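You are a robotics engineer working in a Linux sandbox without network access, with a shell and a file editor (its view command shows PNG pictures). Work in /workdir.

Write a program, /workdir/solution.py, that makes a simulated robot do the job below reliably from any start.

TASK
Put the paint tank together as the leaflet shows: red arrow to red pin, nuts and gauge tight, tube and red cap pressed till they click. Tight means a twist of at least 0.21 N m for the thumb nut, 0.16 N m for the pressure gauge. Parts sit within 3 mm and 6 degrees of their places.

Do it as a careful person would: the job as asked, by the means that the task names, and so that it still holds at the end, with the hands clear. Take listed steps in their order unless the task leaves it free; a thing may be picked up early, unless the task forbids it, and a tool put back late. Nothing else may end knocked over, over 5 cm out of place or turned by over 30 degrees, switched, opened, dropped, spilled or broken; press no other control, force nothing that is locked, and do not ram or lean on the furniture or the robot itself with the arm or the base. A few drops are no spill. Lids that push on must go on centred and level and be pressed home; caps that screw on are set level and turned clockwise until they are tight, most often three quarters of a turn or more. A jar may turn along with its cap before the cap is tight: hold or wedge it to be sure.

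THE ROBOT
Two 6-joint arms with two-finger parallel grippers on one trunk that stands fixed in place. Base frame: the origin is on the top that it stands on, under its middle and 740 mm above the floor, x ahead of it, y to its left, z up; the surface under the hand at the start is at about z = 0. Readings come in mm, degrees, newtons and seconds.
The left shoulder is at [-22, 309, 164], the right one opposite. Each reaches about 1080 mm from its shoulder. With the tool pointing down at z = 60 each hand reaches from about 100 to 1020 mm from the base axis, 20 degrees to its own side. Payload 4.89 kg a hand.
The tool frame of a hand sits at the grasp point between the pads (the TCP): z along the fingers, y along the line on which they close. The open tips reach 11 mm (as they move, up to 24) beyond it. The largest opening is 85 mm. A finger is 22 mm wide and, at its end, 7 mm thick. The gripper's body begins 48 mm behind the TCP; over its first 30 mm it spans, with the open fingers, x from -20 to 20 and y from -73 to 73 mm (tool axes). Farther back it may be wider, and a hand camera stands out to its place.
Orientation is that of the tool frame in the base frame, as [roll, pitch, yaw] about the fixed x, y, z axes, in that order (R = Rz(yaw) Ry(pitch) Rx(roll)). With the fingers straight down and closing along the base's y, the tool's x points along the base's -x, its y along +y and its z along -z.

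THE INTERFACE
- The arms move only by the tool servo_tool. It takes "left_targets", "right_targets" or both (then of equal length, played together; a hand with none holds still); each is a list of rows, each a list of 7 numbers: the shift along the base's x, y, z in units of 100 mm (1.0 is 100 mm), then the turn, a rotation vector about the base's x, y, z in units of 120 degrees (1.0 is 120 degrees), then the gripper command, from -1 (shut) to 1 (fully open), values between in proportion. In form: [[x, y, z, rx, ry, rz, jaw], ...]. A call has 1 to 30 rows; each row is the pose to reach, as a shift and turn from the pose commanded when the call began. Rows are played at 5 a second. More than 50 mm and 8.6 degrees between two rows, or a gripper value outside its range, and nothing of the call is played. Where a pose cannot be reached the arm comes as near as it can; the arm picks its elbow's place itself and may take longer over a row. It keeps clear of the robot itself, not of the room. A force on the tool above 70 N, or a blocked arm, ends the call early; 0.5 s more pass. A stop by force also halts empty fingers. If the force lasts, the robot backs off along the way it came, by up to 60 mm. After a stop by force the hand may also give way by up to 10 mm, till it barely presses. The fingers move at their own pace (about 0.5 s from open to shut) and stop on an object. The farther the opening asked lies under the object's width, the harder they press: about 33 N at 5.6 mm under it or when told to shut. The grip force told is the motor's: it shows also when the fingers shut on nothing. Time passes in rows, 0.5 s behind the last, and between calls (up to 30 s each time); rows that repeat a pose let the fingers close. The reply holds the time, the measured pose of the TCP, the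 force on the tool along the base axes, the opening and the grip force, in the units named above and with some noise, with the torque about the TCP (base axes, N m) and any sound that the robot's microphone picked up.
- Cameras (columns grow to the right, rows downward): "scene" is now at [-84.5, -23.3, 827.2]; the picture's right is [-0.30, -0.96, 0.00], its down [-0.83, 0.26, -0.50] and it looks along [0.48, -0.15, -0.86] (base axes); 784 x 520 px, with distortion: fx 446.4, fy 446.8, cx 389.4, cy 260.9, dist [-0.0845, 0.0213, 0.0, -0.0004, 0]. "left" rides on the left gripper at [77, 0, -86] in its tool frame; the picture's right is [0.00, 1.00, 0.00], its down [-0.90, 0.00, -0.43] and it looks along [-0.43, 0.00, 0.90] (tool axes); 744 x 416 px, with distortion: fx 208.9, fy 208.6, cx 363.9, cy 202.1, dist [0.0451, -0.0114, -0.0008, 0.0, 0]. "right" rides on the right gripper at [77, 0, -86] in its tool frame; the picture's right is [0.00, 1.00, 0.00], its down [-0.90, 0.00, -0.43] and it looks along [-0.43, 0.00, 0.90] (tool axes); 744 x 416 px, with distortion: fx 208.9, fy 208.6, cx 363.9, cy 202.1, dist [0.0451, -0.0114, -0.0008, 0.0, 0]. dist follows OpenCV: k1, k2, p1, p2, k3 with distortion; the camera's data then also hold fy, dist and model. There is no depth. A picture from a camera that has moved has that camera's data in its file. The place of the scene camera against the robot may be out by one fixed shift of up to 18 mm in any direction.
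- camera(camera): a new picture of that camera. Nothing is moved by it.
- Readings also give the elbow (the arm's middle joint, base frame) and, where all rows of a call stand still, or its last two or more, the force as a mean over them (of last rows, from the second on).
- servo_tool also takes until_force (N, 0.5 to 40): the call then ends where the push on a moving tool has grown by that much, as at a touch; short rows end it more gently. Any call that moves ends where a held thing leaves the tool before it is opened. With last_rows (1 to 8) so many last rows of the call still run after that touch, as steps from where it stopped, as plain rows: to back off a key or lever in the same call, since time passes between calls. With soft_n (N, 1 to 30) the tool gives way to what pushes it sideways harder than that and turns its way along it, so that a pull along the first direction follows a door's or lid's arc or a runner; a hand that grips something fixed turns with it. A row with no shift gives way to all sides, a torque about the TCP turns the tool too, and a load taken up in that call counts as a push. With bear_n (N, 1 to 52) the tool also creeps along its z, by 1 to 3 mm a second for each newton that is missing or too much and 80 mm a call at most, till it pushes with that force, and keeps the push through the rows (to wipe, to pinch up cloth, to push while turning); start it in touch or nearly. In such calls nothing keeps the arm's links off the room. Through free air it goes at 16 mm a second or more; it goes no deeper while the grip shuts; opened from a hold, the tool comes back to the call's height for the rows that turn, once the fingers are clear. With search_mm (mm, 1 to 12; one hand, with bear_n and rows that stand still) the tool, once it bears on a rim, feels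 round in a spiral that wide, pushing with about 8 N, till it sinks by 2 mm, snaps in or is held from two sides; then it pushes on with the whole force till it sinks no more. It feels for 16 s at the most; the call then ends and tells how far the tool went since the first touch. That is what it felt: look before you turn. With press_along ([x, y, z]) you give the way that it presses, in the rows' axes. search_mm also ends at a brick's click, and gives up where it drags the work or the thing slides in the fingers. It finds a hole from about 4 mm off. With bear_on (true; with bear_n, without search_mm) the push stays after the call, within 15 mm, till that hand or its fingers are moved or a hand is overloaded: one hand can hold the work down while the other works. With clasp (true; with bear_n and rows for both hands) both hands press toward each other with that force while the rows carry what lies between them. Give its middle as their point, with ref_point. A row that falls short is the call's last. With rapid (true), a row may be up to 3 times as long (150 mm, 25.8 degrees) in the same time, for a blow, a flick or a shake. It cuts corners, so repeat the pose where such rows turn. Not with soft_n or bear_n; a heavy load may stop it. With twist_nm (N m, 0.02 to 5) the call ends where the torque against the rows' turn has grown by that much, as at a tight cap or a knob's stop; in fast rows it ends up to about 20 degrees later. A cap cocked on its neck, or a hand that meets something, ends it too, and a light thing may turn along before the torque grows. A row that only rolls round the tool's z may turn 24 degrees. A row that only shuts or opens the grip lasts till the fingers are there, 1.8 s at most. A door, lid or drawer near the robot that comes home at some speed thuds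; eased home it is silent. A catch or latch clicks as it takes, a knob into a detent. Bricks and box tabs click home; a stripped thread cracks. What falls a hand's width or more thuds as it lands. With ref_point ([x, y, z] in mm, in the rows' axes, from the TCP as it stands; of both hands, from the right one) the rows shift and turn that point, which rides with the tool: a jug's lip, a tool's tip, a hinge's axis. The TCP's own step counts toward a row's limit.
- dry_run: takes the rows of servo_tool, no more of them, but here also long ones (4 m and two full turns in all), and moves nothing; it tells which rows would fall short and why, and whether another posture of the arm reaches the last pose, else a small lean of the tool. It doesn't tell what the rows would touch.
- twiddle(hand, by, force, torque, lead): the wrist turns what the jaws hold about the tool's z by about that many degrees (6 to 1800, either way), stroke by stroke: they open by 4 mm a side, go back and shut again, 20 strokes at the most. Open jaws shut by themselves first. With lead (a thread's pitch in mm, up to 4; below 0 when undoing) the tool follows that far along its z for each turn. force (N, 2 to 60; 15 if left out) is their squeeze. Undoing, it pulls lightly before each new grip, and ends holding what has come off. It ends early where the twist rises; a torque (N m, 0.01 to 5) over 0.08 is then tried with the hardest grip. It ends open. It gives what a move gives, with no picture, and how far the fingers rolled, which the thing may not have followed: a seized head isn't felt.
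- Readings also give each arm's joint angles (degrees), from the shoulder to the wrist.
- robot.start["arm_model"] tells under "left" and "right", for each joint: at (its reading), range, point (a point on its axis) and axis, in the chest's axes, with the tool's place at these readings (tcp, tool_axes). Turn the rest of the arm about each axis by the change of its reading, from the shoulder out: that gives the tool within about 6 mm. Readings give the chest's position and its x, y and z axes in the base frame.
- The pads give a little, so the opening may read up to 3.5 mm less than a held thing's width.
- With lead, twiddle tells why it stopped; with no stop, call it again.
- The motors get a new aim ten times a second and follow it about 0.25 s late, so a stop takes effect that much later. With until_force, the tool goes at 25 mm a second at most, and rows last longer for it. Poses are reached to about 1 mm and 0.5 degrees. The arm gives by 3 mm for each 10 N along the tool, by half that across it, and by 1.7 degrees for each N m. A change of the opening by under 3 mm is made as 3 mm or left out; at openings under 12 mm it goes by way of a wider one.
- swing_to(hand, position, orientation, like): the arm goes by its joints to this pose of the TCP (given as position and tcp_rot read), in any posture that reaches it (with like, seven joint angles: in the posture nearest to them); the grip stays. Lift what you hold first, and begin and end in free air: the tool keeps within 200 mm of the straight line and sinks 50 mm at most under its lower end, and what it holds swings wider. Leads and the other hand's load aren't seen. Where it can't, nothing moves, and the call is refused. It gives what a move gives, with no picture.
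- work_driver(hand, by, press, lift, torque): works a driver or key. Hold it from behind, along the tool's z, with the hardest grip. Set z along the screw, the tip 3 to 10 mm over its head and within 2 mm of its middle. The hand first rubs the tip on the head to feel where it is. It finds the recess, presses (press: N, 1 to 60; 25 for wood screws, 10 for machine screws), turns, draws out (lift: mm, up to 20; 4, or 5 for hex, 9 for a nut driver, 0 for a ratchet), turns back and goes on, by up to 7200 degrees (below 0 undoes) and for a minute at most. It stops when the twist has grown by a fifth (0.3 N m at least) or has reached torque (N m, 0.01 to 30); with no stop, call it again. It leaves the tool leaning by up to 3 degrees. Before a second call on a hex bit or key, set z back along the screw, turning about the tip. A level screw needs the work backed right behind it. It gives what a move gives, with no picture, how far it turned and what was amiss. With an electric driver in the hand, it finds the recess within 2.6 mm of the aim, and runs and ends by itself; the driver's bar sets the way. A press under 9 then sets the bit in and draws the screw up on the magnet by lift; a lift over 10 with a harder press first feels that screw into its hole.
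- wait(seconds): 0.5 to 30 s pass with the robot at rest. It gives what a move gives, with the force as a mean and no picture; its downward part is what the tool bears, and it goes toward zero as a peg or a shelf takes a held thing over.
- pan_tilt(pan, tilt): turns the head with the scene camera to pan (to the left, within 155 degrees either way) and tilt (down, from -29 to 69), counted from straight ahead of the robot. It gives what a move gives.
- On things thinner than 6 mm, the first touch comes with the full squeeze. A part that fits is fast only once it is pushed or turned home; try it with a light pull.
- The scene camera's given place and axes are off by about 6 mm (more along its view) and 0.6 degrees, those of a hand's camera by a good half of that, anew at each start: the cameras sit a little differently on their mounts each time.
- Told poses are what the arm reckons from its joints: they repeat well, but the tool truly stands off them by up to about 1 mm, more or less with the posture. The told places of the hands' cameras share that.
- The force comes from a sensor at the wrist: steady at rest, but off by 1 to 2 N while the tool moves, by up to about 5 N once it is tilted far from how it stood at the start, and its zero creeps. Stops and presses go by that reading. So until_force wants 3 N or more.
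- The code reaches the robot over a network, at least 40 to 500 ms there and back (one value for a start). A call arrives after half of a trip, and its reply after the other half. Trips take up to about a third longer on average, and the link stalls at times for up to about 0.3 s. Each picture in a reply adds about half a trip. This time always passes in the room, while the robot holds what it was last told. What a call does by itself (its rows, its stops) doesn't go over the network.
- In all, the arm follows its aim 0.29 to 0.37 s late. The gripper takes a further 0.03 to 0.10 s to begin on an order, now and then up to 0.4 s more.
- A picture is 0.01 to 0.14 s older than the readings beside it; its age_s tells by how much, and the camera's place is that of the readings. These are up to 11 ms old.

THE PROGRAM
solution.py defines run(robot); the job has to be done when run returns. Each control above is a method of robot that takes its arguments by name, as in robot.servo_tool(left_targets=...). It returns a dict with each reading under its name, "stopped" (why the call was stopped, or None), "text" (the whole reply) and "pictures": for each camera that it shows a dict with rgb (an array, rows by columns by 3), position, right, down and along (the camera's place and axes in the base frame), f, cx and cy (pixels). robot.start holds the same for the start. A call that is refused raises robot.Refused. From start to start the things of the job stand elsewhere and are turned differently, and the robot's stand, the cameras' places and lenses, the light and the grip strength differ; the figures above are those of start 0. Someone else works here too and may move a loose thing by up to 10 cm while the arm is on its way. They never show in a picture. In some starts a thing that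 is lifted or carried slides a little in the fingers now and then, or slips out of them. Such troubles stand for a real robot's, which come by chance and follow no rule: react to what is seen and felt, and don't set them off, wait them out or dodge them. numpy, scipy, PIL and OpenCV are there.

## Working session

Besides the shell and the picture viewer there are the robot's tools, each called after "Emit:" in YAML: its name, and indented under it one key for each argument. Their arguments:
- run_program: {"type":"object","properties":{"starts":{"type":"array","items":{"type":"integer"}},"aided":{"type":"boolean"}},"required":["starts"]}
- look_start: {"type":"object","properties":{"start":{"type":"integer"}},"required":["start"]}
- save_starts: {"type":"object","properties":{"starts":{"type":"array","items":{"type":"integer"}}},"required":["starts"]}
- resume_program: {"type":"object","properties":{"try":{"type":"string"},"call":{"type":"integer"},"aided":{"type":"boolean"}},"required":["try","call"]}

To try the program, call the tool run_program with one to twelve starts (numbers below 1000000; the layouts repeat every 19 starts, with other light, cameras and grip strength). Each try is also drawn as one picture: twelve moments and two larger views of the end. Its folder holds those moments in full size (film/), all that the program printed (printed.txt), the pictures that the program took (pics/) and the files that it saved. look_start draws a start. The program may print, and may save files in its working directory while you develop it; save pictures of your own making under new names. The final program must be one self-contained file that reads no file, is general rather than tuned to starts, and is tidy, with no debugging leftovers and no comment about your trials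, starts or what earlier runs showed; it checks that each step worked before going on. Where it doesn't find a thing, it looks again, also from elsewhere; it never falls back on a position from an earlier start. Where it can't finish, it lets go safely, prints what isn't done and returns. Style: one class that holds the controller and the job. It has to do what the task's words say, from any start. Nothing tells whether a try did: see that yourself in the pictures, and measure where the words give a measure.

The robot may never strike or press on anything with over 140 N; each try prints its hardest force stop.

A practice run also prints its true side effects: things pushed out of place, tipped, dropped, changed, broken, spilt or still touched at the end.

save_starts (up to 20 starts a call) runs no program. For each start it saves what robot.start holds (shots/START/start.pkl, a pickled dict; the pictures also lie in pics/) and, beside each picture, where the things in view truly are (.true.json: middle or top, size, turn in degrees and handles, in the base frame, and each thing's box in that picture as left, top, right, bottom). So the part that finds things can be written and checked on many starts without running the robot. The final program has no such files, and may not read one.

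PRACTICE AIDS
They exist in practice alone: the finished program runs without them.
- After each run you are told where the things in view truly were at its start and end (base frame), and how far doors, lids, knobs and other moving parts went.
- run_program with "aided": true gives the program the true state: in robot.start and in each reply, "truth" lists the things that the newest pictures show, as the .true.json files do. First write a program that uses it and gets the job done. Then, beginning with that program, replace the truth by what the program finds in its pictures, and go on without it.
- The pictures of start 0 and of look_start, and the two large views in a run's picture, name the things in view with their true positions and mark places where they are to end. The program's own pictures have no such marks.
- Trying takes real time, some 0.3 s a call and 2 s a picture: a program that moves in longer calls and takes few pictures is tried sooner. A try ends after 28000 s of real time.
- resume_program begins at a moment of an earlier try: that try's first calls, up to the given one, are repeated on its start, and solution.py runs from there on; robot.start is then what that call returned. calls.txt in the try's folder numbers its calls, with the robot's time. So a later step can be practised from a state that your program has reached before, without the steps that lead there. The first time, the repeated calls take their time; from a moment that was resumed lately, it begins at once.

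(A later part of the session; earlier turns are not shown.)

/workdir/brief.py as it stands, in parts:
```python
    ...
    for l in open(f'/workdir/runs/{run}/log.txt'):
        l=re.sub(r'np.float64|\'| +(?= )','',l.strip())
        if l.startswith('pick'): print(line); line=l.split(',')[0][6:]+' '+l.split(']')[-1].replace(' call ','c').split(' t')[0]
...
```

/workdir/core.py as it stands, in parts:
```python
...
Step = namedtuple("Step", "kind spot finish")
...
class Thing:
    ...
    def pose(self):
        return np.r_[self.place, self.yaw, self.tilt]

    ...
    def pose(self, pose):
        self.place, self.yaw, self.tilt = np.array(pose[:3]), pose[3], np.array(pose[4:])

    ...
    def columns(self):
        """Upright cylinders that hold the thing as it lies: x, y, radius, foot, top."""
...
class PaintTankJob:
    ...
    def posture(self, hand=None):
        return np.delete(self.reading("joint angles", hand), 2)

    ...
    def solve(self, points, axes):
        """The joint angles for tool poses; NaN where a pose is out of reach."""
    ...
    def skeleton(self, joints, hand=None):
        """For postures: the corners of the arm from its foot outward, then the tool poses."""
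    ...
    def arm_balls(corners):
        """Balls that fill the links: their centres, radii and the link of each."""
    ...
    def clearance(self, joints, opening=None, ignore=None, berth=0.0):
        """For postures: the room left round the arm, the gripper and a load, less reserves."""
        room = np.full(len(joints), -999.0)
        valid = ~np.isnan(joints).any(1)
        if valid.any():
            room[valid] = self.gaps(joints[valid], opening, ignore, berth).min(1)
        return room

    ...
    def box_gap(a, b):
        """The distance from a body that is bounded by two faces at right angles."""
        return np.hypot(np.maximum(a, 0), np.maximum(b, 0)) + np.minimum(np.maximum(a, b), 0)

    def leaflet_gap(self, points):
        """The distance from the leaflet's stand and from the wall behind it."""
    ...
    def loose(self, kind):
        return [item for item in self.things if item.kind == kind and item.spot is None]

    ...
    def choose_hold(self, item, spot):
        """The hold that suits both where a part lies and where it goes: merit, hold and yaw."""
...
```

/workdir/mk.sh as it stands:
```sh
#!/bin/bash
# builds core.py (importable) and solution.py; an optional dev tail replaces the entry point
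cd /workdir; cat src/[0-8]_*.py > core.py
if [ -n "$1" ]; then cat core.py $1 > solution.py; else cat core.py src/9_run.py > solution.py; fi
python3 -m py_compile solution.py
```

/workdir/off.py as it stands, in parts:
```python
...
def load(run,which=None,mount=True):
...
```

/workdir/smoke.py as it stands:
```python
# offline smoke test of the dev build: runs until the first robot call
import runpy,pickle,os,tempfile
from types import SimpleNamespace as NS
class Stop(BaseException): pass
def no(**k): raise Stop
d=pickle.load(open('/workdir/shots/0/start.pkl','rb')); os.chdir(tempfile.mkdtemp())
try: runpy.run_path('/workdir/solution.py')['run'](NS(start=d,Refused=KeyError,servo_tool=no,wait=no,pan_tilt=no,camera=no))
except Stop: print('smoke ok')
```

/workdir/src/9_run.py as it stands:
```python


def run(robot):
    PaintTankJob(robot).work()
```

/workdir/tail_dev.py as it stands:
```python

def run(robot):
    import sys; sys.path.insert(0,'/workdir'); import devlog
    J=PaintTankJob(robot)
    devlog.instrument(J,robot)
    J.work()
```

Emit:
run_program:
  starts: [70,61,73,62,65]
  aided: false

```text
start 70: the program ran to its end; ended at 1942 s after 699 calls; force stops 1, the hardest at 128 N; side effects: none; picture: runs/033_start70/film.png
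truly, at the start (base frame, mm): tank liner middle [447.0, -539.0, 51.0], turned -89.0 degrees; rubber gasket middle [287.0, -530.0, 4.0], turned -95.0 degrees; tank cover middle [425.0, -128.0, 20.0], turned -91.0 degrees; thumb nut middle [201.0, -188.0, 8.0], turned -179.0 degrees; thumb nut middle [77.0, -106.0, 8.0], turned 167.0 degrees; thumb nut middle [192.0, -411.0, 8.0], turned -142.0 degrees; thumb nut middle [257.0, -106.0, 8.0], turned -26.0 degrees; pressure gauge middle [338.0, -686.0, 49.0], turned -71.0 degrees; pickup tube middle [404.0, -664.0, 77.0], turned -71.0 degrees; regulator cap middle [111.0, -614.0, 10.0], turned -97.0 degrees; paint tank middle [328.0, -345.0, 71.0], turned -90.0 degrees; red scrap tray middle [378.0, 85.0, 14.0], turned -90.0 degrees; fitting block middle [371.0, -675.0, 20.0], turned -71.0 degrees; mangled spike middle [438.0, 260.0, 46.0], turned -90.0 degrees; leaflet middle [645.0, -388.0, 133.0], turned -89.0 degrees
truly, at the end (base frame, mm): tank liner middle [327.0, -347.0, 63.0], turned -62.0 degrees; tank cover middle [326.0, -346.0, 140.0], turned -91.0 degrees; thumb nut middle [383.0, -291.0, 134.0], turned 130.0 degrees; thumb nut middle [382.0, -402.0, 134.0], turned 59.0 degrees; thumb nut middle [271.0, -290.0, 134.0], turned -49.0 degrees; thumb nut middle [270.0, -401.0, 134.0], turned 180.0 degrees; pressure gauge middle [326.0, -393.0, 157.0], turned -68.0 degrees; pickup tube middle [326.0, -346.0, 97.0], turned -28.0 degrees; regulator cap middle [327.0, -299.0, 158.0], turned -69.0 degrees; short shutter middle [348.0, 400.0, 67.0], turned -90.0 degrees; paint tank middle [327.0, -346.0, 71.0], turned -91.0 degrees; mangled spike middle [438.0, 260.0, 46.0], turned -90.0 degrees; leaflet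 middle [642.0, 400.0, 133.0], turned -90.0 degrees; mangled spike middle [258.0, 260.0, 46.0], turned -90.0 degrees
setback: the cover has left the fingers
setback: the cover has left the fingers
setback: the hand doesn't get to the gauge
setback: the hand doesn't get to the cap
setback: the hand has no room at the cap
setback: the hand has no room at the cap
setback: the hand has no room at the cap
setback: the hand has no room at the cap
setback: the hand has no room at the cap

start 61: the program ran to its end; ended at 1376 s after 401 calls; force stops 0; side effects: none; picture: runs/033_start61/film.png
truly, at the start (base frame, mm): tank liner middle [433.0, -350.0, 51.0], turned -67.0 degrees; rubber gasket middle [233.0, -414.0, 4.0], turned -111.0 degrees; tank cover middle [409.0, 109.0, 20.0], turned -89.0 degrees; thumb nut middle [471.0, -94.0, 8.0], turned 103.0 degrees; thumb nut middle [499.0, -180.0, 8.0], turned -101.0 degrees; thumb nut middle [121.0, -38.0, 8.0], turned 123.0 degrees; thumb nut middle [229.0, 143.0, 8.0], turned -159.0 degrees; pressure gauge middle [396.0, -476.0, 49.0], turned -87.0 degrees; pickup tube middle [466.0, -472.0, 77.0], turned -87.0 degrees; regulator cap middle [428.0, -538.0, 10.0], turned -105.0 degrees; fitting block middle [431.0, -474.0, 20.0], turned -87.0 degrees; leaflet middle [638.0, -162.0, 133.0], turned -88.0 degrees; paint tank middle [328.0, -145.0, 71.0], turned -90.0 degrees; red scrap tray middle [378.0, 285.0, 14.0], turned -90.0 degrees
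truly, at the end (base frame, mm): tank liner middle [327.0, -145.0, 63.0], turned 23.0 degrees; rubber gasket middle [327.0, -145.0, 116.0], turned -36.0 degrees; tank cover middle [326.0, -145.0, 140.0], turned -90.0 degrees; thumb nut middle [382.0, -202.0, 134.0], turned -69.0 degrees; thumb nut middle [383.0, -90.0, 134.0], turned -133.0 degrees; thumb nut middle [271.0, -89.0, 134.0], turned -43.0 degrees; thumb nut middle [270.0, -200.0, 134.0], turned 135.0 degrees; pressure gauge middle [326.0, -192.0, 157.0], turned -148.0 degrees; pickup tube middle [326.0, -145.0, 97.0], turned 80.0 degrees; regulator cap middle [326.0, -98.0, 158.0], turned 46.0 degrees; mangled spike middle [438.0, 460.0, 46.0], turned -90.0 degrees; mangled spike middle [258.0, 460.0, 46.0], turned -90.0 degrees; short shutter middle [348.0, 600.0, 67.0], turned -90.0 degrees; paint tank middle [327.0, -145.0, 71.0], turned -91.0 degrees

start 73: the program ran to its end; ended at 1400 s after 400 calls; force stops 0; side effects: none; picture: runs/033_start73/film.png
truly, at the start (base frame, mm): tank liner middle [454.0, -326.0, 51.0], turned -84.0 degrees; rubber gasket middle [213.0, -342.0, 4.0], turned -87.0 degrees; tank cover middle [411.0, 78.0, 20.0], turned -81.0 degrees; thumb nut middle [481.0, -145.0, 8.0], turned -82.0 degrees; thumb nut middle [273.0, 88.0, 8.0], turned -15.0 degrees; thumb nut middle [149.0, 150.0, 8.0], turned 51.0 degrees; thumb nut middle [177.0, -134.0, 8.0], turned 75.0 degrees; pressure gauge middle [406.0, -470.0, 49.0], turned -89.0 degrees; pickup tube middle [476.0, -469.0, 77.0], turned -89.0 degrees; regulator cap middle [632.0, -478.0, 10.0], turned 174.0 degrees; leaflet middle [641.0, -178.0, 133.0], turned -90.0 degrees; paint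 tank middle [328.0, -145.0, 71.0], turned -90.0 degrees; fitting block middle [441.0, -470.0, 20.0], turned -89.0 degrees
truly, at the end (base frame, mm): tank liner middle [326.0, -146.0, 63.0], turned -13.0 degrees; tank cover middle [328.0, -147.0, 140.0], turned -91.0 degrees; thumb nut middle [384.0, -92.0, 134.0], turned 82.0 degrees; thumb nut middle [270.0, -201.0, 134.0], turned -112.0 degrees; thumb nut middle [381.0, -203.0, 134.0], turned -89.0 degrees; thumb nut middle [272.0, -90.0, 134.0], turned -39.0 degrees; pressure gauge middle [327.0, -194.0, 157.0], turned -143.0 degrees; pickup tube middle [327.0, -147.0, 97.0], turned -71.0 degrees; regulator cap middle [328.0, -100.0, 158.0], turned 98.0 degrees; mangled spike middle [438.0, 460.0, 46.0], turned -90.0 degrees; mangled spike middle [258.0, 460.0, 46.0], turned -90.0 degrees; paint tank middle [327.0, -146.0, 71.0], turned -91.0 degrees; short shutter middle [348.0, 600.0, 67.0], turned -90.0 degrees

start 62: the program ran to its end; ended at 1513 s after 437 calls; force stops 0; side effects: none; picture: runs/033_start62/film.png
truly, at the start (base frame, mm): tank liner middle [444.0, -519.0, 51.0], turned -103.0 degrees; rubber gasket middle [103.0, -569.0, 4.0], turned -169.0 degrees; tank cover middle [424.0, -117.0, 20.0], turned -98.0 degrees; thumb nut middle [148.0, -133.0, 8.0], turned 166.0 degrees; thumb nut middle [230.0, 60.0, 8.0], turned -87.0 degrees; thumb nut middle [280.0, -130.0, 8.0], turned -26.0 degrees; thumb nut middle [469.0, -306.0, 8.0], turned -168.0 degrees; pressure gauge middle [354.0, -637.0, 49.0], turned -96.0 degrees; pickup tube middle [424.0, -645.0, 77.0], turned -96.0 degrees; regulator cap middle [606.0, -640.0, 10.0], turned 177.0 degrees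; leaflet middle [642.0, -345.0, 133.0], turned -90.0 degrees; fitting block middle [389.0, -641.0, 20.0], turned -96.0 degrees; red scrap tray middle [378.0, 85.0, 14.0], turned -90.0 degrees; paint tank middle [328.0, -345.0, 71.0], turned -90.0 degrees
truly, at the end (base frame, mm): tank liner middle [328.0, -346.0, 63.0], turned -78.0 degrees; rubber gasket middle [328.0, -346.0, 116.0], turned -146.0 degrees; tank cover middle [328.0, -346.0, 140.0], turned -90.0 degrees; thumb nut middle [384.0, -402.0, 134.0], turned 63.0 degrees; thumb nut middle [384.0, -290.0, 134.0], turned 176.0 degrees; thumb nut middle [272.0, -401.0, 134.0], turned -118.0 degrees; thumb nut middle [272.0, -289.0, 134.0], turned -77.0 degrees; pressure gauge middle [328.0, -393.0, 157.0], turned 139.0 degrees; pickup tube middle [328.0, -346.0, 97.0], turned -49.0 degrees; regulator cap middle [328.0, -299.0, 158.0], turned 177.0 degrees; short shutter middle [348.0, 400.0, 67.0], turned -90.0 degrees; paint tank middle [328.0, -345.0, 71.0], turned -90.0 degrees; mangled spike middle [438.0, 260.0, 46.0], turned -90.0 degrees; mangled spike middle [258.0, 260.0, 46.0], turned -90.0 degrees; leaflet middle [642.0, 400.0, 133.0], turned -90.0 degrees; leaflet middle [642.0, -345.0, 133.0], turned -90.0 degrees
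setback: the gasket has left the fingers

start 65: the program ran to its end; ended at 1418 s after 452 calls; force stops 0; side effects: none; picture: runs/033_start65/film.png
truly, at the start (base frame, mm): tank liner middle [455.0, -535.0, 51.0], turned -92.0 degrees; rubber gasket middle [172.0, -647.0, 4.0], turned -64.0 degrees; tank cover middle [427.0, -113.0, 20.0], turned -83.0 degrees; thumb nut middle [204.0, -138.0, 8.0], turned 146.0 degrees; thumb nut middle [222.0, -214.0, 8.0], turned 4.0 degrees; thumb nut middle [158.0, -63.0, 8.0], turned -82.0 degrees; thumb nut middle [286.0, -211.0, 8.0], turned -156.0 degrees; pressure gauge middle [458.0, -636.0, 49.0], turned -94.0 degrees; pickup tube middle [528.0, -641.0, 77.0], turned -94.0 degrees; regulator cap middle [499.0, -401.0, 10.0], turned -146.0 degrees; paint tank middle [328.0, -345.0, 71.0], turned -90.0 degrees; leaflet middle [642.0, -345.0, 133.0], turned -90.0 degrees; fitting block middle [493.0, -638.0, 20.0], turned -94.0 degrees; red scrap tray middle [378.0, 85.0, 14.0], turned -90.0 degrees; mangled spike middle [438.0, 260.0, 46.0], turned -90.0 degrees; mangled spike middle [258.0, 260.0, 46.0], turned -90.0 degrees
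truly, at the end (base frame, mm): tank liner middle [324.0, -345.0, 63.0], turned -64.0 degrees; rubber gasket middle [326.0, -345.0, 116.0], turned -78.0 degrees; tank cover middle [326.0, -345.0, 140.0], turned -91.0 degrees; thumb nut middle [269.0, -400.0, 134.0], turned 6.0 degrees; thumb nut middle [381.0, -402.0, 134.0], turned -6.0 degrees; thumb nut middle [383.0, -290.0, 134.0], turned -154.0 degrees; thumb nut middle [271.0, -288.0, 134.0], turned 155.0 degrees; pressure gauge middle [325.0, -392.0, 157.0], turned -117.0 degrees; pickup tube middle [326.0, -345.0, 97.0], turned -131.0 degrees; regulator cap middle [327.0, -298.0, 158.0], turned -111.0 degrees; short shutter middle [348.0, 400.0, 67.0], turned -90.0 degrees; paint tank middle [326.0, -345.0, 71.0], turned -91.0 degrees; mangled spike middle [438.0, 260.0, 46.0], turned -90.0 degrees; leaflet middle [642.0, 400.0, 133.0], turned -90.0 degrees; mangled spike middle [258.0, 260.0, 46.0], turned -90.0 degrees; leaflet middle [642.0, -345.0, 133.0], turned -90.0 degrees
```

View /workdir/runs/033_start70/film.png

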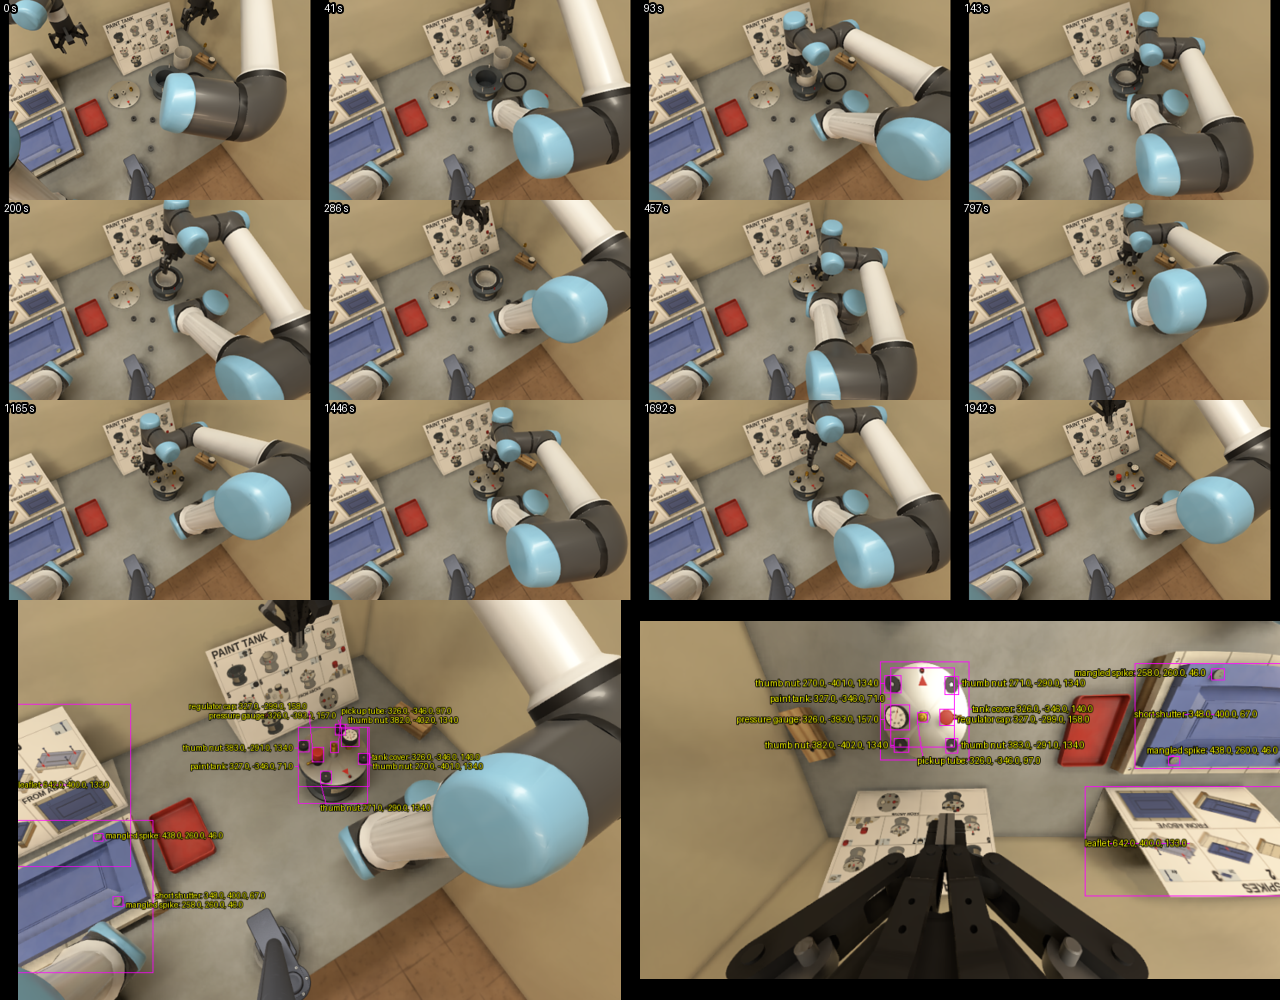

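```bash
cd /workdir; head -c 1500 runs/033_start70/calls.txt; echo; grep -n -i -E "force|stop|thud|heard" runs/033_start70/calls.txt | cut -c1-220 | head -60; ls runs/033_start70/pics | head -5; ls runs/033_start70/pics | wc -l
```

```text
1 4.3 s servo_tool
2 5.3 s servo_tool
3 7.2 s servo_tool
4 8.4 s wait
5 8.6 s camera
6 10.4 s servo_tool
7 11.6 s wait
8 11.8 s camera
9 15.3 s servo_tool
10 16.4 s wait
11 16.6 s camera
12 20.1 s servo_tool
13 21.2 s wait
14 21.4 s camera
15 26.7 s servo_tool
16 31.7 s servo_tool
17 33.3 s servo_tool
18 34.5 s wait
19 34.6 s camera
20 36.7 s servo_tool
21 37.8 s wait
22 38.0 s camera
23 41.5 s servo_tool
24 42.6 s wait
25 42.8 s camera
26 46.2 s servo_tool
27 47.4 s wait
28 47.6 s camera
29 63.8 s servo_tool
30 65.9 s servo_tool
31 67.1 s wait
32 67.3 s camera
33 68.6 s servo_tool
34 71.0 s servo_tool
35 72.2 s servo_tool
36 73.4 s wait
37 73.6 s camera
38 75.5 s servo_tool
39 76.7 s wait
40 76.9 s camera
41 79.2 s servo_tool
42 80.4 s wait
43 80.6 s camera
44 83.2 s servo_tool
45 84.4 s wait
46 84.6 s camera
47 86.7 s servo_tool
48 93.5 s servo_tool
49 99.7 s servo_tool
50 100.9 s servo_tool
51 104.1 s servo_tool
52 105.5 s servo_tool
53 106.8 s servo_tool
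54 108.0 s wait
55 108.2 s camera
56 110.0 s servo_tool
57 114.9 s servo_tool
58 116.1 s wait
59 116.3 s camera
60 117.7 s servo_tool
61 120.1 s servo_tool
62 121.3 s servo_tool
63 122.5 s wait
64 122.7 s camera
65 124.4 s servo_tool
66 125.6 s wait
67 125.8 s camera
68 134.0 s servo_tool
69 135.2 s servo_tool
70 136.4 s wait
71 136.6 s camera
72 139.4 s servo_tool
73 140.5 s wait
74 140.7 s camera
75 142.9 s servo_tool
76 146.5 s servo_tool
77 147.7 s servo_tool
78 149.5 s servo_tool
79 150.9 s servo_tool
80 152.2 s serv
000_left.json
000_left.png
000_right.json
000_right.png
000_scene.json
292
```

```bash
cd /workdir && cp solution.py final_033.py
./mk.sh tail_dev.py && python smoke.py
```

```text
smoke ok
```

Emit:
run_program:
  starts: [70]
  aided: true

```text
start 70: the program ran to its end; ended at 1891 s after 677 calls; force stops 0; side effects: none; picture: runs/034_start70/film.png
truly, at the start (base frame, mm): tank liner middle [447.0, -539.0, 51.0], turned -89.0 degrees; rubber gasket middle [287.0, -530.0, 4.0], turned -95.0 degrees; tank cover middle [425.0, -128.0, 20.0], turned -91.0 degrees; thumb nut middle [201.0, -188.0, 8.0], turned -179.0 degrees; thumb nut middle [77.0, -106.0, 8.0], turned 167.0 degrees; thumb nut middle [192.0, -411.0, 8.0], turned -142.0 degrees; thumb nut middle [257.0, -106.0, 8.0], turned -26.0 degrees; pressure gauge middle [338.0, -686.0, 49.0], turned -71.0 degrees; pickup tube middle [404.0, -664.0, 77.0], turned -71.0 degrees; regulator cap middle [111.0, -614.0, 10.0], turned -97.0 degrees; paint tank middle [328.0, -345.0, 71.0], turned -90.0 degrees; red scrap tray middle [378.0, 85.0, 14.0], turned -90.0 degrees; fitting block middle [371.0, -675.0, 20.0], turned -71.0 degrees; mangled spike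 middle [438.0, 260.0, 46.0], turned -90.0 degrees; leaflet middle [645.0, -388.0, 133.0], turned -89.0 degrees
truly, at the end (base frame, mm): tank liner middle [326.0, -346.0, 63.0], turned -64.0 degrees; tank cover middle [326.0, -346.0, 140.0], turned -91.0 degrees; thumb nut middle [384.0, -291.0, 134.0], turned 131.0 degrees; thumb nut middle [382.0, -403.0, 134.0], turned 0.0 degrees; thumb nut middle [272.0, -289.0, 134.0], turned -65.0 degrees; thumb nut middle [270.0, -401.0, 134.0], turned -114.0 degrees; pressure gauge middle [324.0, -393.0, 157.0], turned -14.0 degrees; pickup tube middle [325.0, -346.0, 97.0], turned -22.0 degrees; regulator cap middle [111.0, -614.0, 10.0], turned -97.0 degrees; short shutter middle [348.0, 400.0, 67.0], turned -90.0 degrees; paint tank middle [327.0, -346.0, 71.0], turned -91.0 degrees; mangled spike middle [438.0, 260.0, 46.0], turned -90.0 degrees; leaflet middle [642.0, 400.0, 133.0], turned -90.0 degrees; mangled spike middle [258.0, 260.0, 46.0], turned -90.0 degrees
setback: the hand doesn't get to the nut
setback: the hand doesn't get to the gauge
setback: the hand has no room at the cap
setback: the hand has no room at the cap
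setback: the hand has no room at the cap
setback: the hand has no room at the cap
setback: the hand has no room at the cap
setback: the hand has no room at the cap
setback: the hand has no room at the cap
setback: the hand has no room at the cap
setback: the hand has no room at the cap
not done: cap (press)
```

```bash
cd /workdir && grep -n -E "^pick|!!|take_stock|^recover|hold lean" runs/034_start70/log.txt | cut -c1-160 | head -70; grep -A1 take_stock runs/034_start70/log.txt | grep -v -e take_stock -e '^--' | cut -c1-330 | tail -12
```

```text
12:take_stock [] call 28 t 47
14:pick ['liner', (0, 0)] call 28 t 47
21:   hold lean -0 w 4.9 [-26.7  -6.7 124.6 117.9  93.3   0.2]
33:pick ['gasket', (0, 0)] call 55 t 106
40:   hold lean -0 w 10.1 [ -42.8  -20.2  149.2  129.2   90.  -162.6]
52:pick ['cover', (0, 0)] call 82 t 151
59:   hold lean -0 w 24.1 [ 22.2   7.6 124.5 132.   90.1 113.3]
72:pick ['nut', (79.0, 45.0)] call 108 t 191
77:   hold lean 0 w 27.6 [ 36.9  -5.5 138.9 133.5  90.1   0.3]
91:pick ['nut', (79.0, 225.0)] call 141 t 362
96:   hold lean 0 w 27.6 [ 29.4 -25.3 151.4 126.2  90.1   0.4]
110:pick ['nut', (79.0, 135.0)] call 174 t 533
115:   hold lean -0 w 28.0 [ 61.9 -15.5 146.  130.2  90.  -14.1]
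130:pick ['nut', (79.0, 315.0)] call 208 t 705
135:   !! pick Setback("the hand doesn't get to the nut")
136:recover [1] call 215 t 720
145:take_stock [] call 244 t 769
147:pick ['nut', (79.0, 315.0)] call 244 t 769
153:   hold lean -70 w 26.9 [-44.3  21.4 130.9  82.3  96.8  -2.6]
208:pick ['gauge', (47.1, 90)] call 329 t 1170
213:   !! pick Setback("the hand doesn't get to the gauge")
214:recover [1] call 336 t 1186
224:take_stock [] call 365 t 1236
226:pick ['gauge', (47.1, 90)] call 365 t 1236
231:   hold lean 40 w 41.6 [-45.8  -1.9 151.2 179.  118.4  39.7]
249:pick ['tube', (0, 0)] call 401 t 1388
254:   hold lean 20 w 17.5 [-41.5  -5.1 121.1 120.  109.4  78.7]
274:pick ['cap', (47.1, -90)] call 436 t 1449
275:   !! pick Setback('the hand has no room at the cap')
276:recover [1] call 437 t 1452
285:take_stock [] call 466 t 1499
287:pick ['cap', (47.1, -90)] call 466 t 1499
288:   !! pick Setback('the hand has no room at the cap')
289:recover [2] call 467 t 1506
298:take_stock [] call 495 t 1551
300:pick ['cap', (47.1, -90)] call 495 t 1551
301:   !! pick Setback('the hand has no room at the cap')
302:recover [3] call 496 t 1557
311:take_stock [] call 526 t 1612
313:pick ['cap', (47.1, -90)] call 526 t 1612
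314:   !! pick Setback('the hand has no room at the cap')
315:recover [4] call 527 t 1618
324:take_stock [] call 555 t 1661
326:pick ['cap', (47.1, -90)] call 555 t 1661
327:   !! pick Setback('the hand has no room at the cap')
328:recover [5] call 556 t 1666
337:take_stock [] call 586 t 1720
339:pick ['cap', (47.1, -90)] call 586 t 1720
340:   !! pick Setback('the hand has no room at the cap')
341:recover [6] call 587 t 1726
350:take_stock [] call 615 t 1772
352:pick ['cap', (47.1, -90)] call 615 t 1772
353:   !! pick Setback('the hand has no room at the cap')
354:recover [7] call 616 t 1779
363:take_stock [] call 644 t 1824
365:pick ['cap', (47.1, -90)] call 644 t 1824
366:   !! pick Setback('the hand has no room at the cap')
367:recover [8] call 645 t 1830
376:take_stock [] call 674 t 1880
378:pick ['cap', (47.1, -90)] call 674 t 1880
379:   !! pick Setback('the hand has no room at the cap')
   [('tank', 327, -345), ('liner', 445, -539), ('cover', 424, -128), ('gasket', 286, -530), ('tube', 403, -664), ('gauge', 337, -686), ('nut', 256, -107), ('nut', 191, -411), ('nut', 200, -188), ('nut', 76, -106), ('cap', 110, -614), ('block', 370, -675)]
   [('tank', 325, -346), ('liner', 325, -346), ('gasket', 325, -346), ('cover', 325, -346), ('nut', 269, -401), ('nut', 382, -290), ('nut', 381, -402), ('tube', 403, -664), ('gauge', 337, -686), ('nut', 191, -411), ('cap', 110, -614), ('block', 370, -675)]
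   [('tank', 325, -346), ('liner', 325, -346), ('gasket', 325, -346), ('cover', 325, -346), ('nut', 269, -401), ('nut', 381, -290), ('nut', 380, -402), ('nut', 269, -289), ('tube', 414, -669), ('gauge', 337, -686), ('cap', 110, -614), ('block', 380, -677)]
   [('tank', 324, -346), ('liner', 324, -346), ('gasket', 324, -346), ('cover', 324, -346), ('nut', 267, -401), ('nut', 381, -291), ('nut', 379, -403), ('nut', 269, -289), ('gauge', 323, -393), ('tube', 324, -346), ('cap', 110, -614), ('block', 381, -676)]
   [('tank', 324, -346), ('liner', 324, -346), ('gasket', 324, -346), ('cover', 324, -346), ('nut', 267, -401), ('nut', 381, -291), ('nut', 379, -403), ('nut', 269, -289), ('gauge', 323, -393), ('tube', 324, -346), ('cap', 110, -614), ('block', 381, -676)]
   [('tank', 324, -346), ('liner', 324, -346), ('gasket', 324, -346), ('cover', 324, -346), ('nut', 267, -401), ('nut', 381, -291), ('nut', 379, -403), ('nut', 269, -289), ('gauge', 323, -393), ('tube', 324, -346), ('cap', 110, -614), ('block', 381, -676)]
   [('tank', 324, -346), ('liner', 324, -346), ('gasket', 324, -346), ('cover', 324, -346), ('nut', 267, -401), ('nut', 381, -291), ('nut', 379, -403), ('nut', 269, -289), ('gauge', 323, -393), ('tube', 324, -346), ('cap', 110, -615), ('block', 381, -676)]
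   [('tank', 324, -346), ('liner', 324, -346), ('gasket', 324, -346), ('cover', 324, -346), ('nut', 267, -401), ('nut', 381, -291), ('nut', 379, -403), ('nut', 269, -289), ('gauge', 323, -393), ('tube', 324, -346), ('cap', 110, -614), ('block', 381, -676)]
   [('tank', 324, -346), ('liner', 324, -346), ('gasket', 324, -346), ('cover', 324, -346), ('nut', 267, -401), ('nut', 381, -291), ('nut', 379, -403), ('nut', 269, -289), ('gauge', 323, -393), ('tube', 324, -346), ('cap', 110, -614), ('block', 381, -676)]
   [('tank', 324, -346), ('liner', 324, -346), ('gasket', 324, -346), ('cover', 324, -346), ('nut', 267, -401), ('nut', 381, -291), ('nut', 379, -403), ('nut', 269, -289), ('gauge', 323, -393), ('tube', 324, -346), ('cap', 110, -614), ('block', 381, -676)]
   [('tank', 324, -346), ('liner', 324, -346), ('gasket', 324, -346), ('cover', 324, -346), ('nut', 267, -401), ('nut', 381, -291), ('nut', 379, -403), ('nut', 269, -289), ('gauge', 323, -393), ('tube', 324, -346), ('cap', 110, -614), ('block', 381, -676)]
```

```bash
cd /workdir && cat fake.py; cat t_seek.py
```

```text
"""kinematic stand-in: runs the job's planning on true layouts, no vision"""
from off import *
import time,sys
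names={'tank':'paint tank','liner':'liner','gasket':'gasket','cover':'cover','nut':'nut','gauge':'gauge','tube':'tube','cap':'cap','block':'block'}
class Fake(PaintTankJob):
    def put(s,p,R):
        q=s.solve(p[None],R[None])[0]; h=s.hand
        if np.isnan(q).any(): s.notes.append('IK'); q=s.posture()
        s.reply[h+'_position']=p; s.reply[h+'_tcp_rot']=Rotation.from_matrix(R).as_euler('xyz',degrees=True); s.reply[h+'_joint angles']=np.insert(q,2,0)
    def play(s,shifts,turns,**o):
        p,R=s.pose(); s.rows+=len(shifts)+4
        for a,b in zip(shifts,turns): s.put(p+a,Rotation.from_rotvec(b,degrees=True).as_matrix()@R)
        s.reply[s.hand+'_grip_width']=GRIPS[s.held.kind].width if s.held else s.opening
        return True
    def grips(s,item): return True
    def call(s,c,**k): s.reply['text']='rose to the torque'; s.snapped=True
    def look(s,c=None): s.snapped=True; p,R=s.pose(); return NS(origin=p+R@(77,0,-86),light=None)
    def locate(s,item,v,span): return True
    def measure(s,item,v,g,sl): return np.array(g[0],float) if item is s.held else np.r_[g[0][:2],SEATS[item.kind].home,g[0][3:]]
    def take_stock(s,v): pass
    def sample(s,im,px): return np.zeros(px.shape[:-1])
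    def project(s,v,p): return p[...,:2]
    def search(s,*a): return []
    def feel_in(s,seat): return True
def world(n,moved=None):
    J=Fake(NS(start=pickle.load(open(f'shots/{n}/start.pkl','rb')),Refused=Exception)); T=truth(n); J.notes=[]; J.rows=0
    if n==13: T.append(dict(name='cap',centre=[111,-614,10],foot_top_z=[0,20],yaw=0))
    J.things=[Thing(k,(*t['centre'][:2],t['foot_top_z'][0]),t['yaw']-90) for k in names for t in T if names[k] in t['name'] and 'scrap' not in t['name']]
    J.tank=J.things[0]; J.wall=J.tank.place[1]-411; J.block=J.things[-1]; J.place_block()
    l=[t for t in T if t['name']=='leaflet' and t['centre'][1]<150][0]; J.leaflet=Thing('leaflet',np.r_[l['centre'][:2],0]-polar(96.5,l['yaw']+90),l['yaw']+90)
    J.hand='left'; J.put(J.base['left']*(1,1,0)+(330,0,450),tool_axes(0)); J.hand='right'
    return J
def one(n,J=None):
    J=J or world(n); t0=time.time(); line='%2d'%n
    v=J.tour(); line+=' views %d'%len(v)
    ch=J.choose_hold; last={}
    pk=J.pick
    def pick(item,spot,*a):
        last['p']=item.place.copy(); last['m']=ch(item,spot)[0]; return pk(item,spot,*a)
    J.pick=pick
    while J.steps:
        k,spot,fin=J.steps[0]
        try:
            J.do_step(k,spot,fin)
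            if (k,fin)!=("nut","tighten"): line+=' %s %.0f/%+.0f'%(k[:3],last['m'],np.degrees(np.arcsin(-J.hold[1][2,0])))+('!%s'%last['p'][:2].astype(int) if last['m']<2 else '')
        except Setback as e:
            import traceback
            line+=' <<%s %s m%.0f %s: %s>>'%(k,last['p'][:2].astype(int),last['m'],[f.name for f in traceback.extract_tb(e.__traceback__)][2:-2],e)
            it=J.held or next((t for t in J.loose(k) if apart(t.place,last['p'])<1),None)
            if it:
                if J.held: J.things.append(it); J.held=None
                it.spot,it.pose=spot,np.r_[J.on_tank(spot,SEATS[k].home),J.tank.yaw,0,0]
            J.put(J.tank.place+(45,0,330),tool_axes(0))
        J.steps.pop(0)
    try: J.park()
    except Setback as e: line+=' park!'
    return line+' %s rows %d cpu %.0f'%(set(J.notes) or '',J.rows,time.time()-t0)
if __name__=='__main__':
    from multiprocessing import Pool
    with Pool(2) as p:
        for l in p.imap(one,[int(a) for a in sys.argv[1:]] or range(19)): print(l,flush=True)
from t_fall import *
import re
def events(run):
    L=open(f'runs/{run}/log.txt').read().split('\n'); out=[]
    for i,l in enumerate(L):
        if l.startswith('seek_fallen'):
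            tour=[]
            for x in L[i-1::-1]:
                if x.startswith('recover'): break
                if " view " in x and 'look_from' in x: tour.append(int(x.split()[1]))
            close=[]
            for x in L[i+1:]:
                if not x.startswith(' '): break
                if " view " in x and 'look_from' in x: close.append(int(x.split()[1]))
            out.append((l.split("'")[1],sorted(tour),close))
    return out
def setup(run,kind,tour):
    J,V=load('runs/'+run,tour); J.steps=[Step(*s) for s in J.steps]
    known=[t.place for t in J.loose(kind) if not t.tipped]
    J.follow_tank(V,130); J.take_stock(V)
    for t in J.loose(kind) if kind in('nut','cap') else ():
        if all(apart(t.place,p)>5 for p in known): J.things.remove(t)
    lost=[t for t in things(V) if kind in t['name'] and all(apart(t['centre'],x.place)>6 for x in J.things if x.kind==kind)]
    return J,V,lost
if __name__=='__main__':
  for run in sys.argv[1:]:
    seen=set()
    for kind,tour,close in events(run):
        J,V,lost=setup(run,kind,tour); key=str([(t['centre'],t['tilt']) for t in lost])
        if key in seen: continue
        seen.add(key); print(run,kind,tour[0],close,key)
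        for z,span in [(0,420)]+[(125,70)]*len(J.fitted('cover')):
            for g in J.search(kind,V,J.tank.place+z*UP,span,J.things,fallen=True)[:6]:
                s,p=J.lie_of(kind,V,g); print('    ',g.round(),'%.2f'%s,describe(kind,p),'*'*any(apart(Thing(kind,p[:3],tilt=p[4:]).ground,t['centre'])<(70 if kind=='tube' else 14) for t in lost))
```

```bash
cd /workdir && cat off.py | head -50; sed -n '130,153p;208,232p;249,256p;274,276p' runs/034_start70/log.txt | grep -v look_from | cut -c1-250 | sed -E "s/np.float64//g"
```

```text
import pickle, json, numpy as np, cv2
from types import SimpleNamespace as NS
from PIL import Image
import core
from core import *
def job(s):
    d=pickle.load(open(f'shots/{s}/start.pkl','rb')); return PaintTankJob(NS(start=d,Refused=Exception))
def truth(s):
    th={}
    for c in ['scene','left','right']:
        for t in json.load(open(f'shots/{s}/pics/000_{c}.true.json'))['things']: th[(t['name'],tuple(t['centre']))]=t
    return list(th.values())
import glob
def mk(d):
    if d is None: return None
    t=Thing(d['kind'],d['place'],d['yaw']); vars(t).update(d); t.bulk=BULK.get(t.kind,())
    if t.tipped: t.rings=FALLEN[t.kind].rings
    return t
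def restore(J,d):
    J.reply=d['reply']; vars(J).update(copy.deepcopy(d['state'])); J.things=[mk(copy.deepcopy(t)) for t in d['things']]; J.held=mk(copy.deepcopy(d['held'])); J.leaflet=mk(d['leaflet'])
    J.tank=next((t for t in J.things if t.kind=='tank'),None); J.block=next((t for t in J.things if t.kind=='block'),Thing('block',(0,0,0)))
import copy
def load(run,which=None,mount=True):
    J=PaintTankJob(NS(start=pickle.load(open(f'{run}/views/start.pkl','rb')),Refused=Exception)); V=[]
    for i,f in enumerate(sorted(glob.glob(f'{run}/views/[0-9]*.pkl'))):
        if which is not None and i not in which: continue
        d=pickle.load(open(f,'rb')); p=d['picture']; p['rgb']=cv2.imdecode(p['png'],1)
        J.reply=d['reply']
        if mount and 'state' in d: restore(J,d)
        v=J.view(d['camera'],p); v.rgb=p['rgb']; v.d=d; v.n=i; V.append(v)
    return J,V
def raw(run,which,cols=2):
    J,V=load(run,which); sheet([cv2.putText(v.rgb.copy(),str(v.n),(5,20),0,.7,(0,255,0),2) for v in V],cols)
def things(V):
    out={}
    for v in V:
        t=v.d['truth']
        for x in (t.get('things',[]) if isinstance(t,dict) else t or []): out[(x['name'],tuple(x['centre']))]=x
    return list(out.values())
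def draw(J,v,rings,pose,zoom=3,half=None,reach=1.5):
    pose=np.array(pose,float); c=J.project(v,pose[:3]+UP*rings[0].top)
    P=[J.project(v,pose[:3]+J.outline(r,(v.origin-pose[:3])@stance(pose))[0]@stance(pose).T) for r in rings]
    half=half or int(np.abs(np.vstack(P)-c).max()+10); zoom=330/(2*half)
    M=np.array([[zoom,0,165-zoom*c[0]],[0,zoom,165-zoom*c[1]]])
    im=cv2.warpAffine((255*(v.rgb/255.)**.7).astype(np.uint8),M,(330,330),flags=cv2.INTER_CUBIC)
    for u in np.vstack(P):
        cv2.circle(im,tuple(np.round((M@[*u,1])*16).astype(int).tolist()),12,(0,255,0),-1,cv2.LINE_AA,4)
    cv2.putText(im,str(getattr(v,'n','')),(3,14),0,.5,(0,255,255))
    return im
def sheet(ims,cols=6,out='pics/a.png'):
pick ['nut', (79.0, 315.0)] call 208 t 705
      view 41 call 212 ['install', 'pick'] [('b nut', [272.0, -401.0], 127.0, -106.0, 0), (' tank', [328.0, -345.0], 0.0, -90.0, 0)]
   locate nut True [ 190.3 -410.8    0. ] 0.0
      call 214 servo_tool 718.6 [206.7, -423.1, 22.0] F [-2.4, 3.9, -1.7] w 44.8 ['stopped in row 8 (right hand): TOUCH']
      call 215 servo_tool 719.7 [205.5, -422.4, 21.5] F [-2.0, 4.2, -2.1] w 44.8 ['stopped in row 1 (right hand): TOUCH']
   !! pick Setback("the hand doesn't get to the nut")
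recover [1] call 215 t 720
take_stock [] call 244 t 769
   [('tank', 325, -346), ('liner', 325, -346), ('gasket', 325, -346), ('cover', 325, -346), ('nut', 269, -401), ('nut', 382, -290), ('nut', 381, -402), ('tube', 403, -664), ('gauge', 337, -686), ('nut', 191, -411), ('cap', 110, -614), ('block', 370, 
pick ['nut', (79.0, 315.0)] call 244 t 769
      view 50 call 249 ['install', 'pick'] [('b nut', [272.0, -401.0], 127.0, -106.0, 0), (' tank', [328.0, -345.0], 0.0, -90.0, 0)]
   locate nut True [ 190.1 -410.5    0. ] 0.0
      call 251 servo_tool 792.1 [207.0, -423.1, 21.8] F [-2.4, 4.1, -1.8] w 44.1 ['stopped in row 8 (right hand): TOUCH']
      view 51 call 255 ['install', 'pick'] [('b nut', [191.0, -411.0], 0.0, -142.0, 0), (' tank', [328.0, -345.0], 0.0, -90.0, 0)]
   regard [ 189.8 -410.9   -0. ] -> [-0.3  0.2  0.   0.   0.   0. ]
   hold lean -70 w 26.9 [-44.3  21.4 130.9  82.3  96.8  -2.6]
pick ['gauge', (47.1, 90)] call 329 t 1170
      view 62 call 333 ['install', 'pick'] [('gauge', [338.0, -686.0], 30.0, -71.0, 0), (' tank', [327.0, -345.0], 0.0, -90.0, 0)]
   locate gauge True [ 336.2 -685.9   30. ] 0.0
      call 335 servo_tool 1184.9 [339.6, -684.7, 86.9] F [-0.1, -1.3, -0.6] w 52.8 ['the right forearm leant on something, up to 36 N', 'stopped in row 8 (right hand): the arm was blocked (forearm on something outside)']
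      call 336 servo_tool 1186.5 [338.2, -680.4, 75.7] F [0.4, -1.4, -0.5] w 52.8 ['the right forearm leant on something, up to 70 N', 'stopped in row 5 (right hand): the arm was blocked (forearm on something outside)']
   !! pick Setback("the hand doesn't get to the gauge")
recover [1] call 336 t 1186
      call 337 servo_tool 1187.8 [338.2, -680.4, 75.7] F [0.1, -1.3, -0.3] w 64.8 ['the right forearm leant on something, up to 8 N']
take_stock [] call 365 t 1236
   [('tank', 325, -346), ('liner', 325, -346), ('gasket', 325, -346), ('cover', 325, -346), ('nut', 269, -401), ('nut', 381, -290), ('nut', 380, -402), ('nut', 269, -289), ('tube', 414, -669), ('gauge', 337, -686), ('cap', 110, -614), ('block', 380, 
pick ['gauge', (47.1, 90)] call 365 t 1236
      view 71 call 369 ['install', 'pick'] [('gauge', [338.0, -686.0], 30.0, -71.0, 0), (' tank', [327.0, -345.0], 0.0, -90.0, 0)]
   locate gauge True [ 336.9 -686.    30. ] 0.0
      view 72 call 374 ['install', 'pick'] [('gauge', [337.0, -686.0], 30.0, -72.0, 0), (' tank', [327.0, -345.0], 0.0, -90.0, 0)]
   regard [ 336.7 -686.    30. ] -> [-0.  -0.4 -0.   0.   0.   0. ]
   hold lean 40 w 41.6 [-45.8  -1.9 151.2 179.  118.4  39.7]
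      view 73 call 378 ['bring', 'sight_tank'] [('gauge', [275.0, -290.0], 250.0, -24.0, 1), (' tank', [327.0, -345.0], 0.0, -90.0, 0)]
pick ['tube', (0, 0)] call 401 t 1388
      view 76 call 405 ['install', 'pick'] [(' tube', [409.0, -666.0], 3.0, -73.0, 7), (' tank', [327.0, -346.0], 0.0, -91.0, 0)]
   locate tube True [ 414.9 -668.5    4. ] 0.0
      view 77 call 410 ['install', 'pick'] [(' tube', [415.0, -670.0], 4.0, -74.0, 1), (' tank', [327.0, -346.0], 0.0, -91.0, 0)]
   regard [ 415.4 -668.8    4. ] -> [-0.9 -1.6 -0.   0.   0.   0. ]
   hold lean 20 w 17.5 [-41.5  -5.1 121.1 120.  109.4  78.7]
      view 78 call 414 ['bring', 'sight_tank'] [(' tube', [318.0, -334.0], 164.0, -18.0, 1), (' tank', [327.0, -346.0], 0.0, -91.0, 0)]
   regard [ 317.8 -335.4  163.5] -> [-0.  -0.  -0.4  0.   0.   0. ]
pick ['cap', (47.1, -90)] call 436 t 1449
   !! pick Setback('the hand has no room at the cap')
recover [1] call 437 t 1452
```

```bash
cd /workdir && cat > t_c8.py <<'E'
from off import *
np.set_printoptions(precision=1,suppress=True,linewidth=200)
def detail(J,q,ignore=None,opening=44):
    corners,pt,fr=J.skeleton(q[None]); arm,rad,own=J.arm_balls(corners); arm=arm[0]
    out={}
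    for i in range(2,8):
        m=own==i; c=arm[m]; r=rad[m]
        d={'wall':(c[:,1]-J.wall-r).min(),'table':(c[:,2]-r).min(),'leaflet':(J.leaflet_gap(c)-r).min()}
        for t in J.things:
            if t is ignore: continue
            d[t.kind]=min(d.get(t.kind,999),min((J.box_gap(np.hypot(c[:,0]-x,c[:,1]-y)-R,np.maximum(f-c[:,2],c[:,2]-tp))-r).min() for x,y,R,f,tp in t.columns()))
        out[i]={k:round(v) for k,v in d.items() if v<25}
    return out
if __name__=='__main__':
    J,V=load('runs/034_start70',[62]); J.steps=[Step(*s) for s in J.steps]
    print('wall',J.wall,J.tank.place, J.posture(), J.pose()[0], J.shunned)
    p,R=J.pose(); g=J.loose('gauge')[0]
    print('lean',np.degrees(np.arccos(-R[2,2])),R[:,2],J.way_out)
    for P in [p,(339.6,-684.7,86.9),(338.2,-680.4,75.7)]:
        q=J.solve(np.array(P,float)[None],R[None])[0]; print(P,q,detail(J,q,g), J.clearance(q[None],53,g))
        print(J.skeleton(q[None])[0][0])
    print(J.choose_hold(g,J.steps[0].spot)[0])
E
python t_c8.py; grep -h -o "the right [a-z ]* leant on[^']*" runs/0*/log.txt | sort | uniq -c | sort -rn | head -20; grep -l "leant on" runs/0*/log.txt
```

```text
wall -755.9266973263507 [ 324.8 -345.     0. ] [ -44.2    2.3  153.3  189.4  121.1 -143. ] [ 337.  -676.6  115.3] []
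lean 44.60318564775475 [-0.  -0.7 -0.7] [0. 0. 1.]
[ 337.  -676.6  115.3] [ -44.2    2.3  153.3  189.3  121.1 -143. ] {2: {'cover': 21}, 3: {}, 4: {}, 5: {}, 6: {}, 7: {}} [-8.2]
[[  59.8 -420.1   54.2]
 [  59.8 -420.1  164.2]
 [ 162.9 -313.9  164.2]
 [ 175.1 -325.8  588.9]
 [  76.8 -426.9  588.9]
 [ 193.2 -539.9  232. ]
 [ 281.7 -448.8  232. ]
 [ 341.3 -506.7  287.6]
 [ 339.5 -576.9  216.4]]
(339.6, -684.7, 86.9) [ -45.    11.1  153.6  199.   120.6 -143.8] {2: {'cover': 19}, 3: {}, 4: {}, 5: {}, 6: {}, 7: {}} [-13.4]
[[  59.8 -420.1   54.2]
 [  59.8 -420.1  164.2]
 [ 164.5 -315.5  164.2]
 [ 222.5 -373.5  581.2]
 [ 122.8 -473.2  581.2]
 [ 195.6 -546.1  203. ]
 [ 285.4 -456.3  203. ]
 [ 343.9 -514.8  259.2]
 [ 342.1 -585.   188. ]]
(338.2, -680.4, 75.7) [ -44.6   14.2  154.4  202.5  120.8 -143.4] {2: {'cover': 20}, 3: {}, 4: {}, 5: {}, 6: {'tank': 21, 'cover': 21, 'nut': 14}, 7: {}} [-6.7]
[[  59.8 -420.1   54.2]
 [  59.8 -420.1  164.2]
 [ 163.7 -314.7  164.2]
 [ 237.8 -387.7  576.3]
 [ 138.8 -488.1  576.3]
 [ 194.3 -542.8  192.1]
 [ 283.4 -452.3  192.1]
 [ 342.5 -510.5  248. ]
 [ 340.7 -580.7  176.8]]
-24.643494828653072
      4 the right upper arm leant on something, up to 22 N
      3 the right upper arm leant on something, up to 20 N
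      3 the right upper arm leant on something, up to 17 N
      3 the right upper arm leant on something, up to 16 N
      3 the right upper arm leant on something, up to 12 N
      3 the right upper arm leant on something, up to 10 N
      2 the right upper arm leant on something, up to 9 N
      2 the right upper arm leant on something, up to 7 N
      2 the right upper arm leant on something, up to 6 N
      2 the right upper arm leant on something, up to 21 N
      2 the right upper arm leant on something, up to 19 N
      2 the right upper arm leant on something, up to 13 N
      2 the right upper arm leant on something, up to 11 N
      1 the right wrist leant on something, up to 14 N
      1 the right upper arm leant on something, up to 65 N
      1 the right upper arm leant on something, up to 62 N
      1 the right upper arm leant on something, up to 59 N
      1 the right upper arm leant on something, up to 5 N
      1 the right upper arm leant on something, up to 43 N
      1 the right upper arm leant on something, up to 38 N
runs/016_start1/log.txt
runs/020_start13/log.txt
runs/022_start32/log.txt
runs/024_start30/log.txt
runs/026_start30/log.txt
runs/028_start40/log.txt
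runs/031_start44/log.txt
runs/034_start70/log.txt
```

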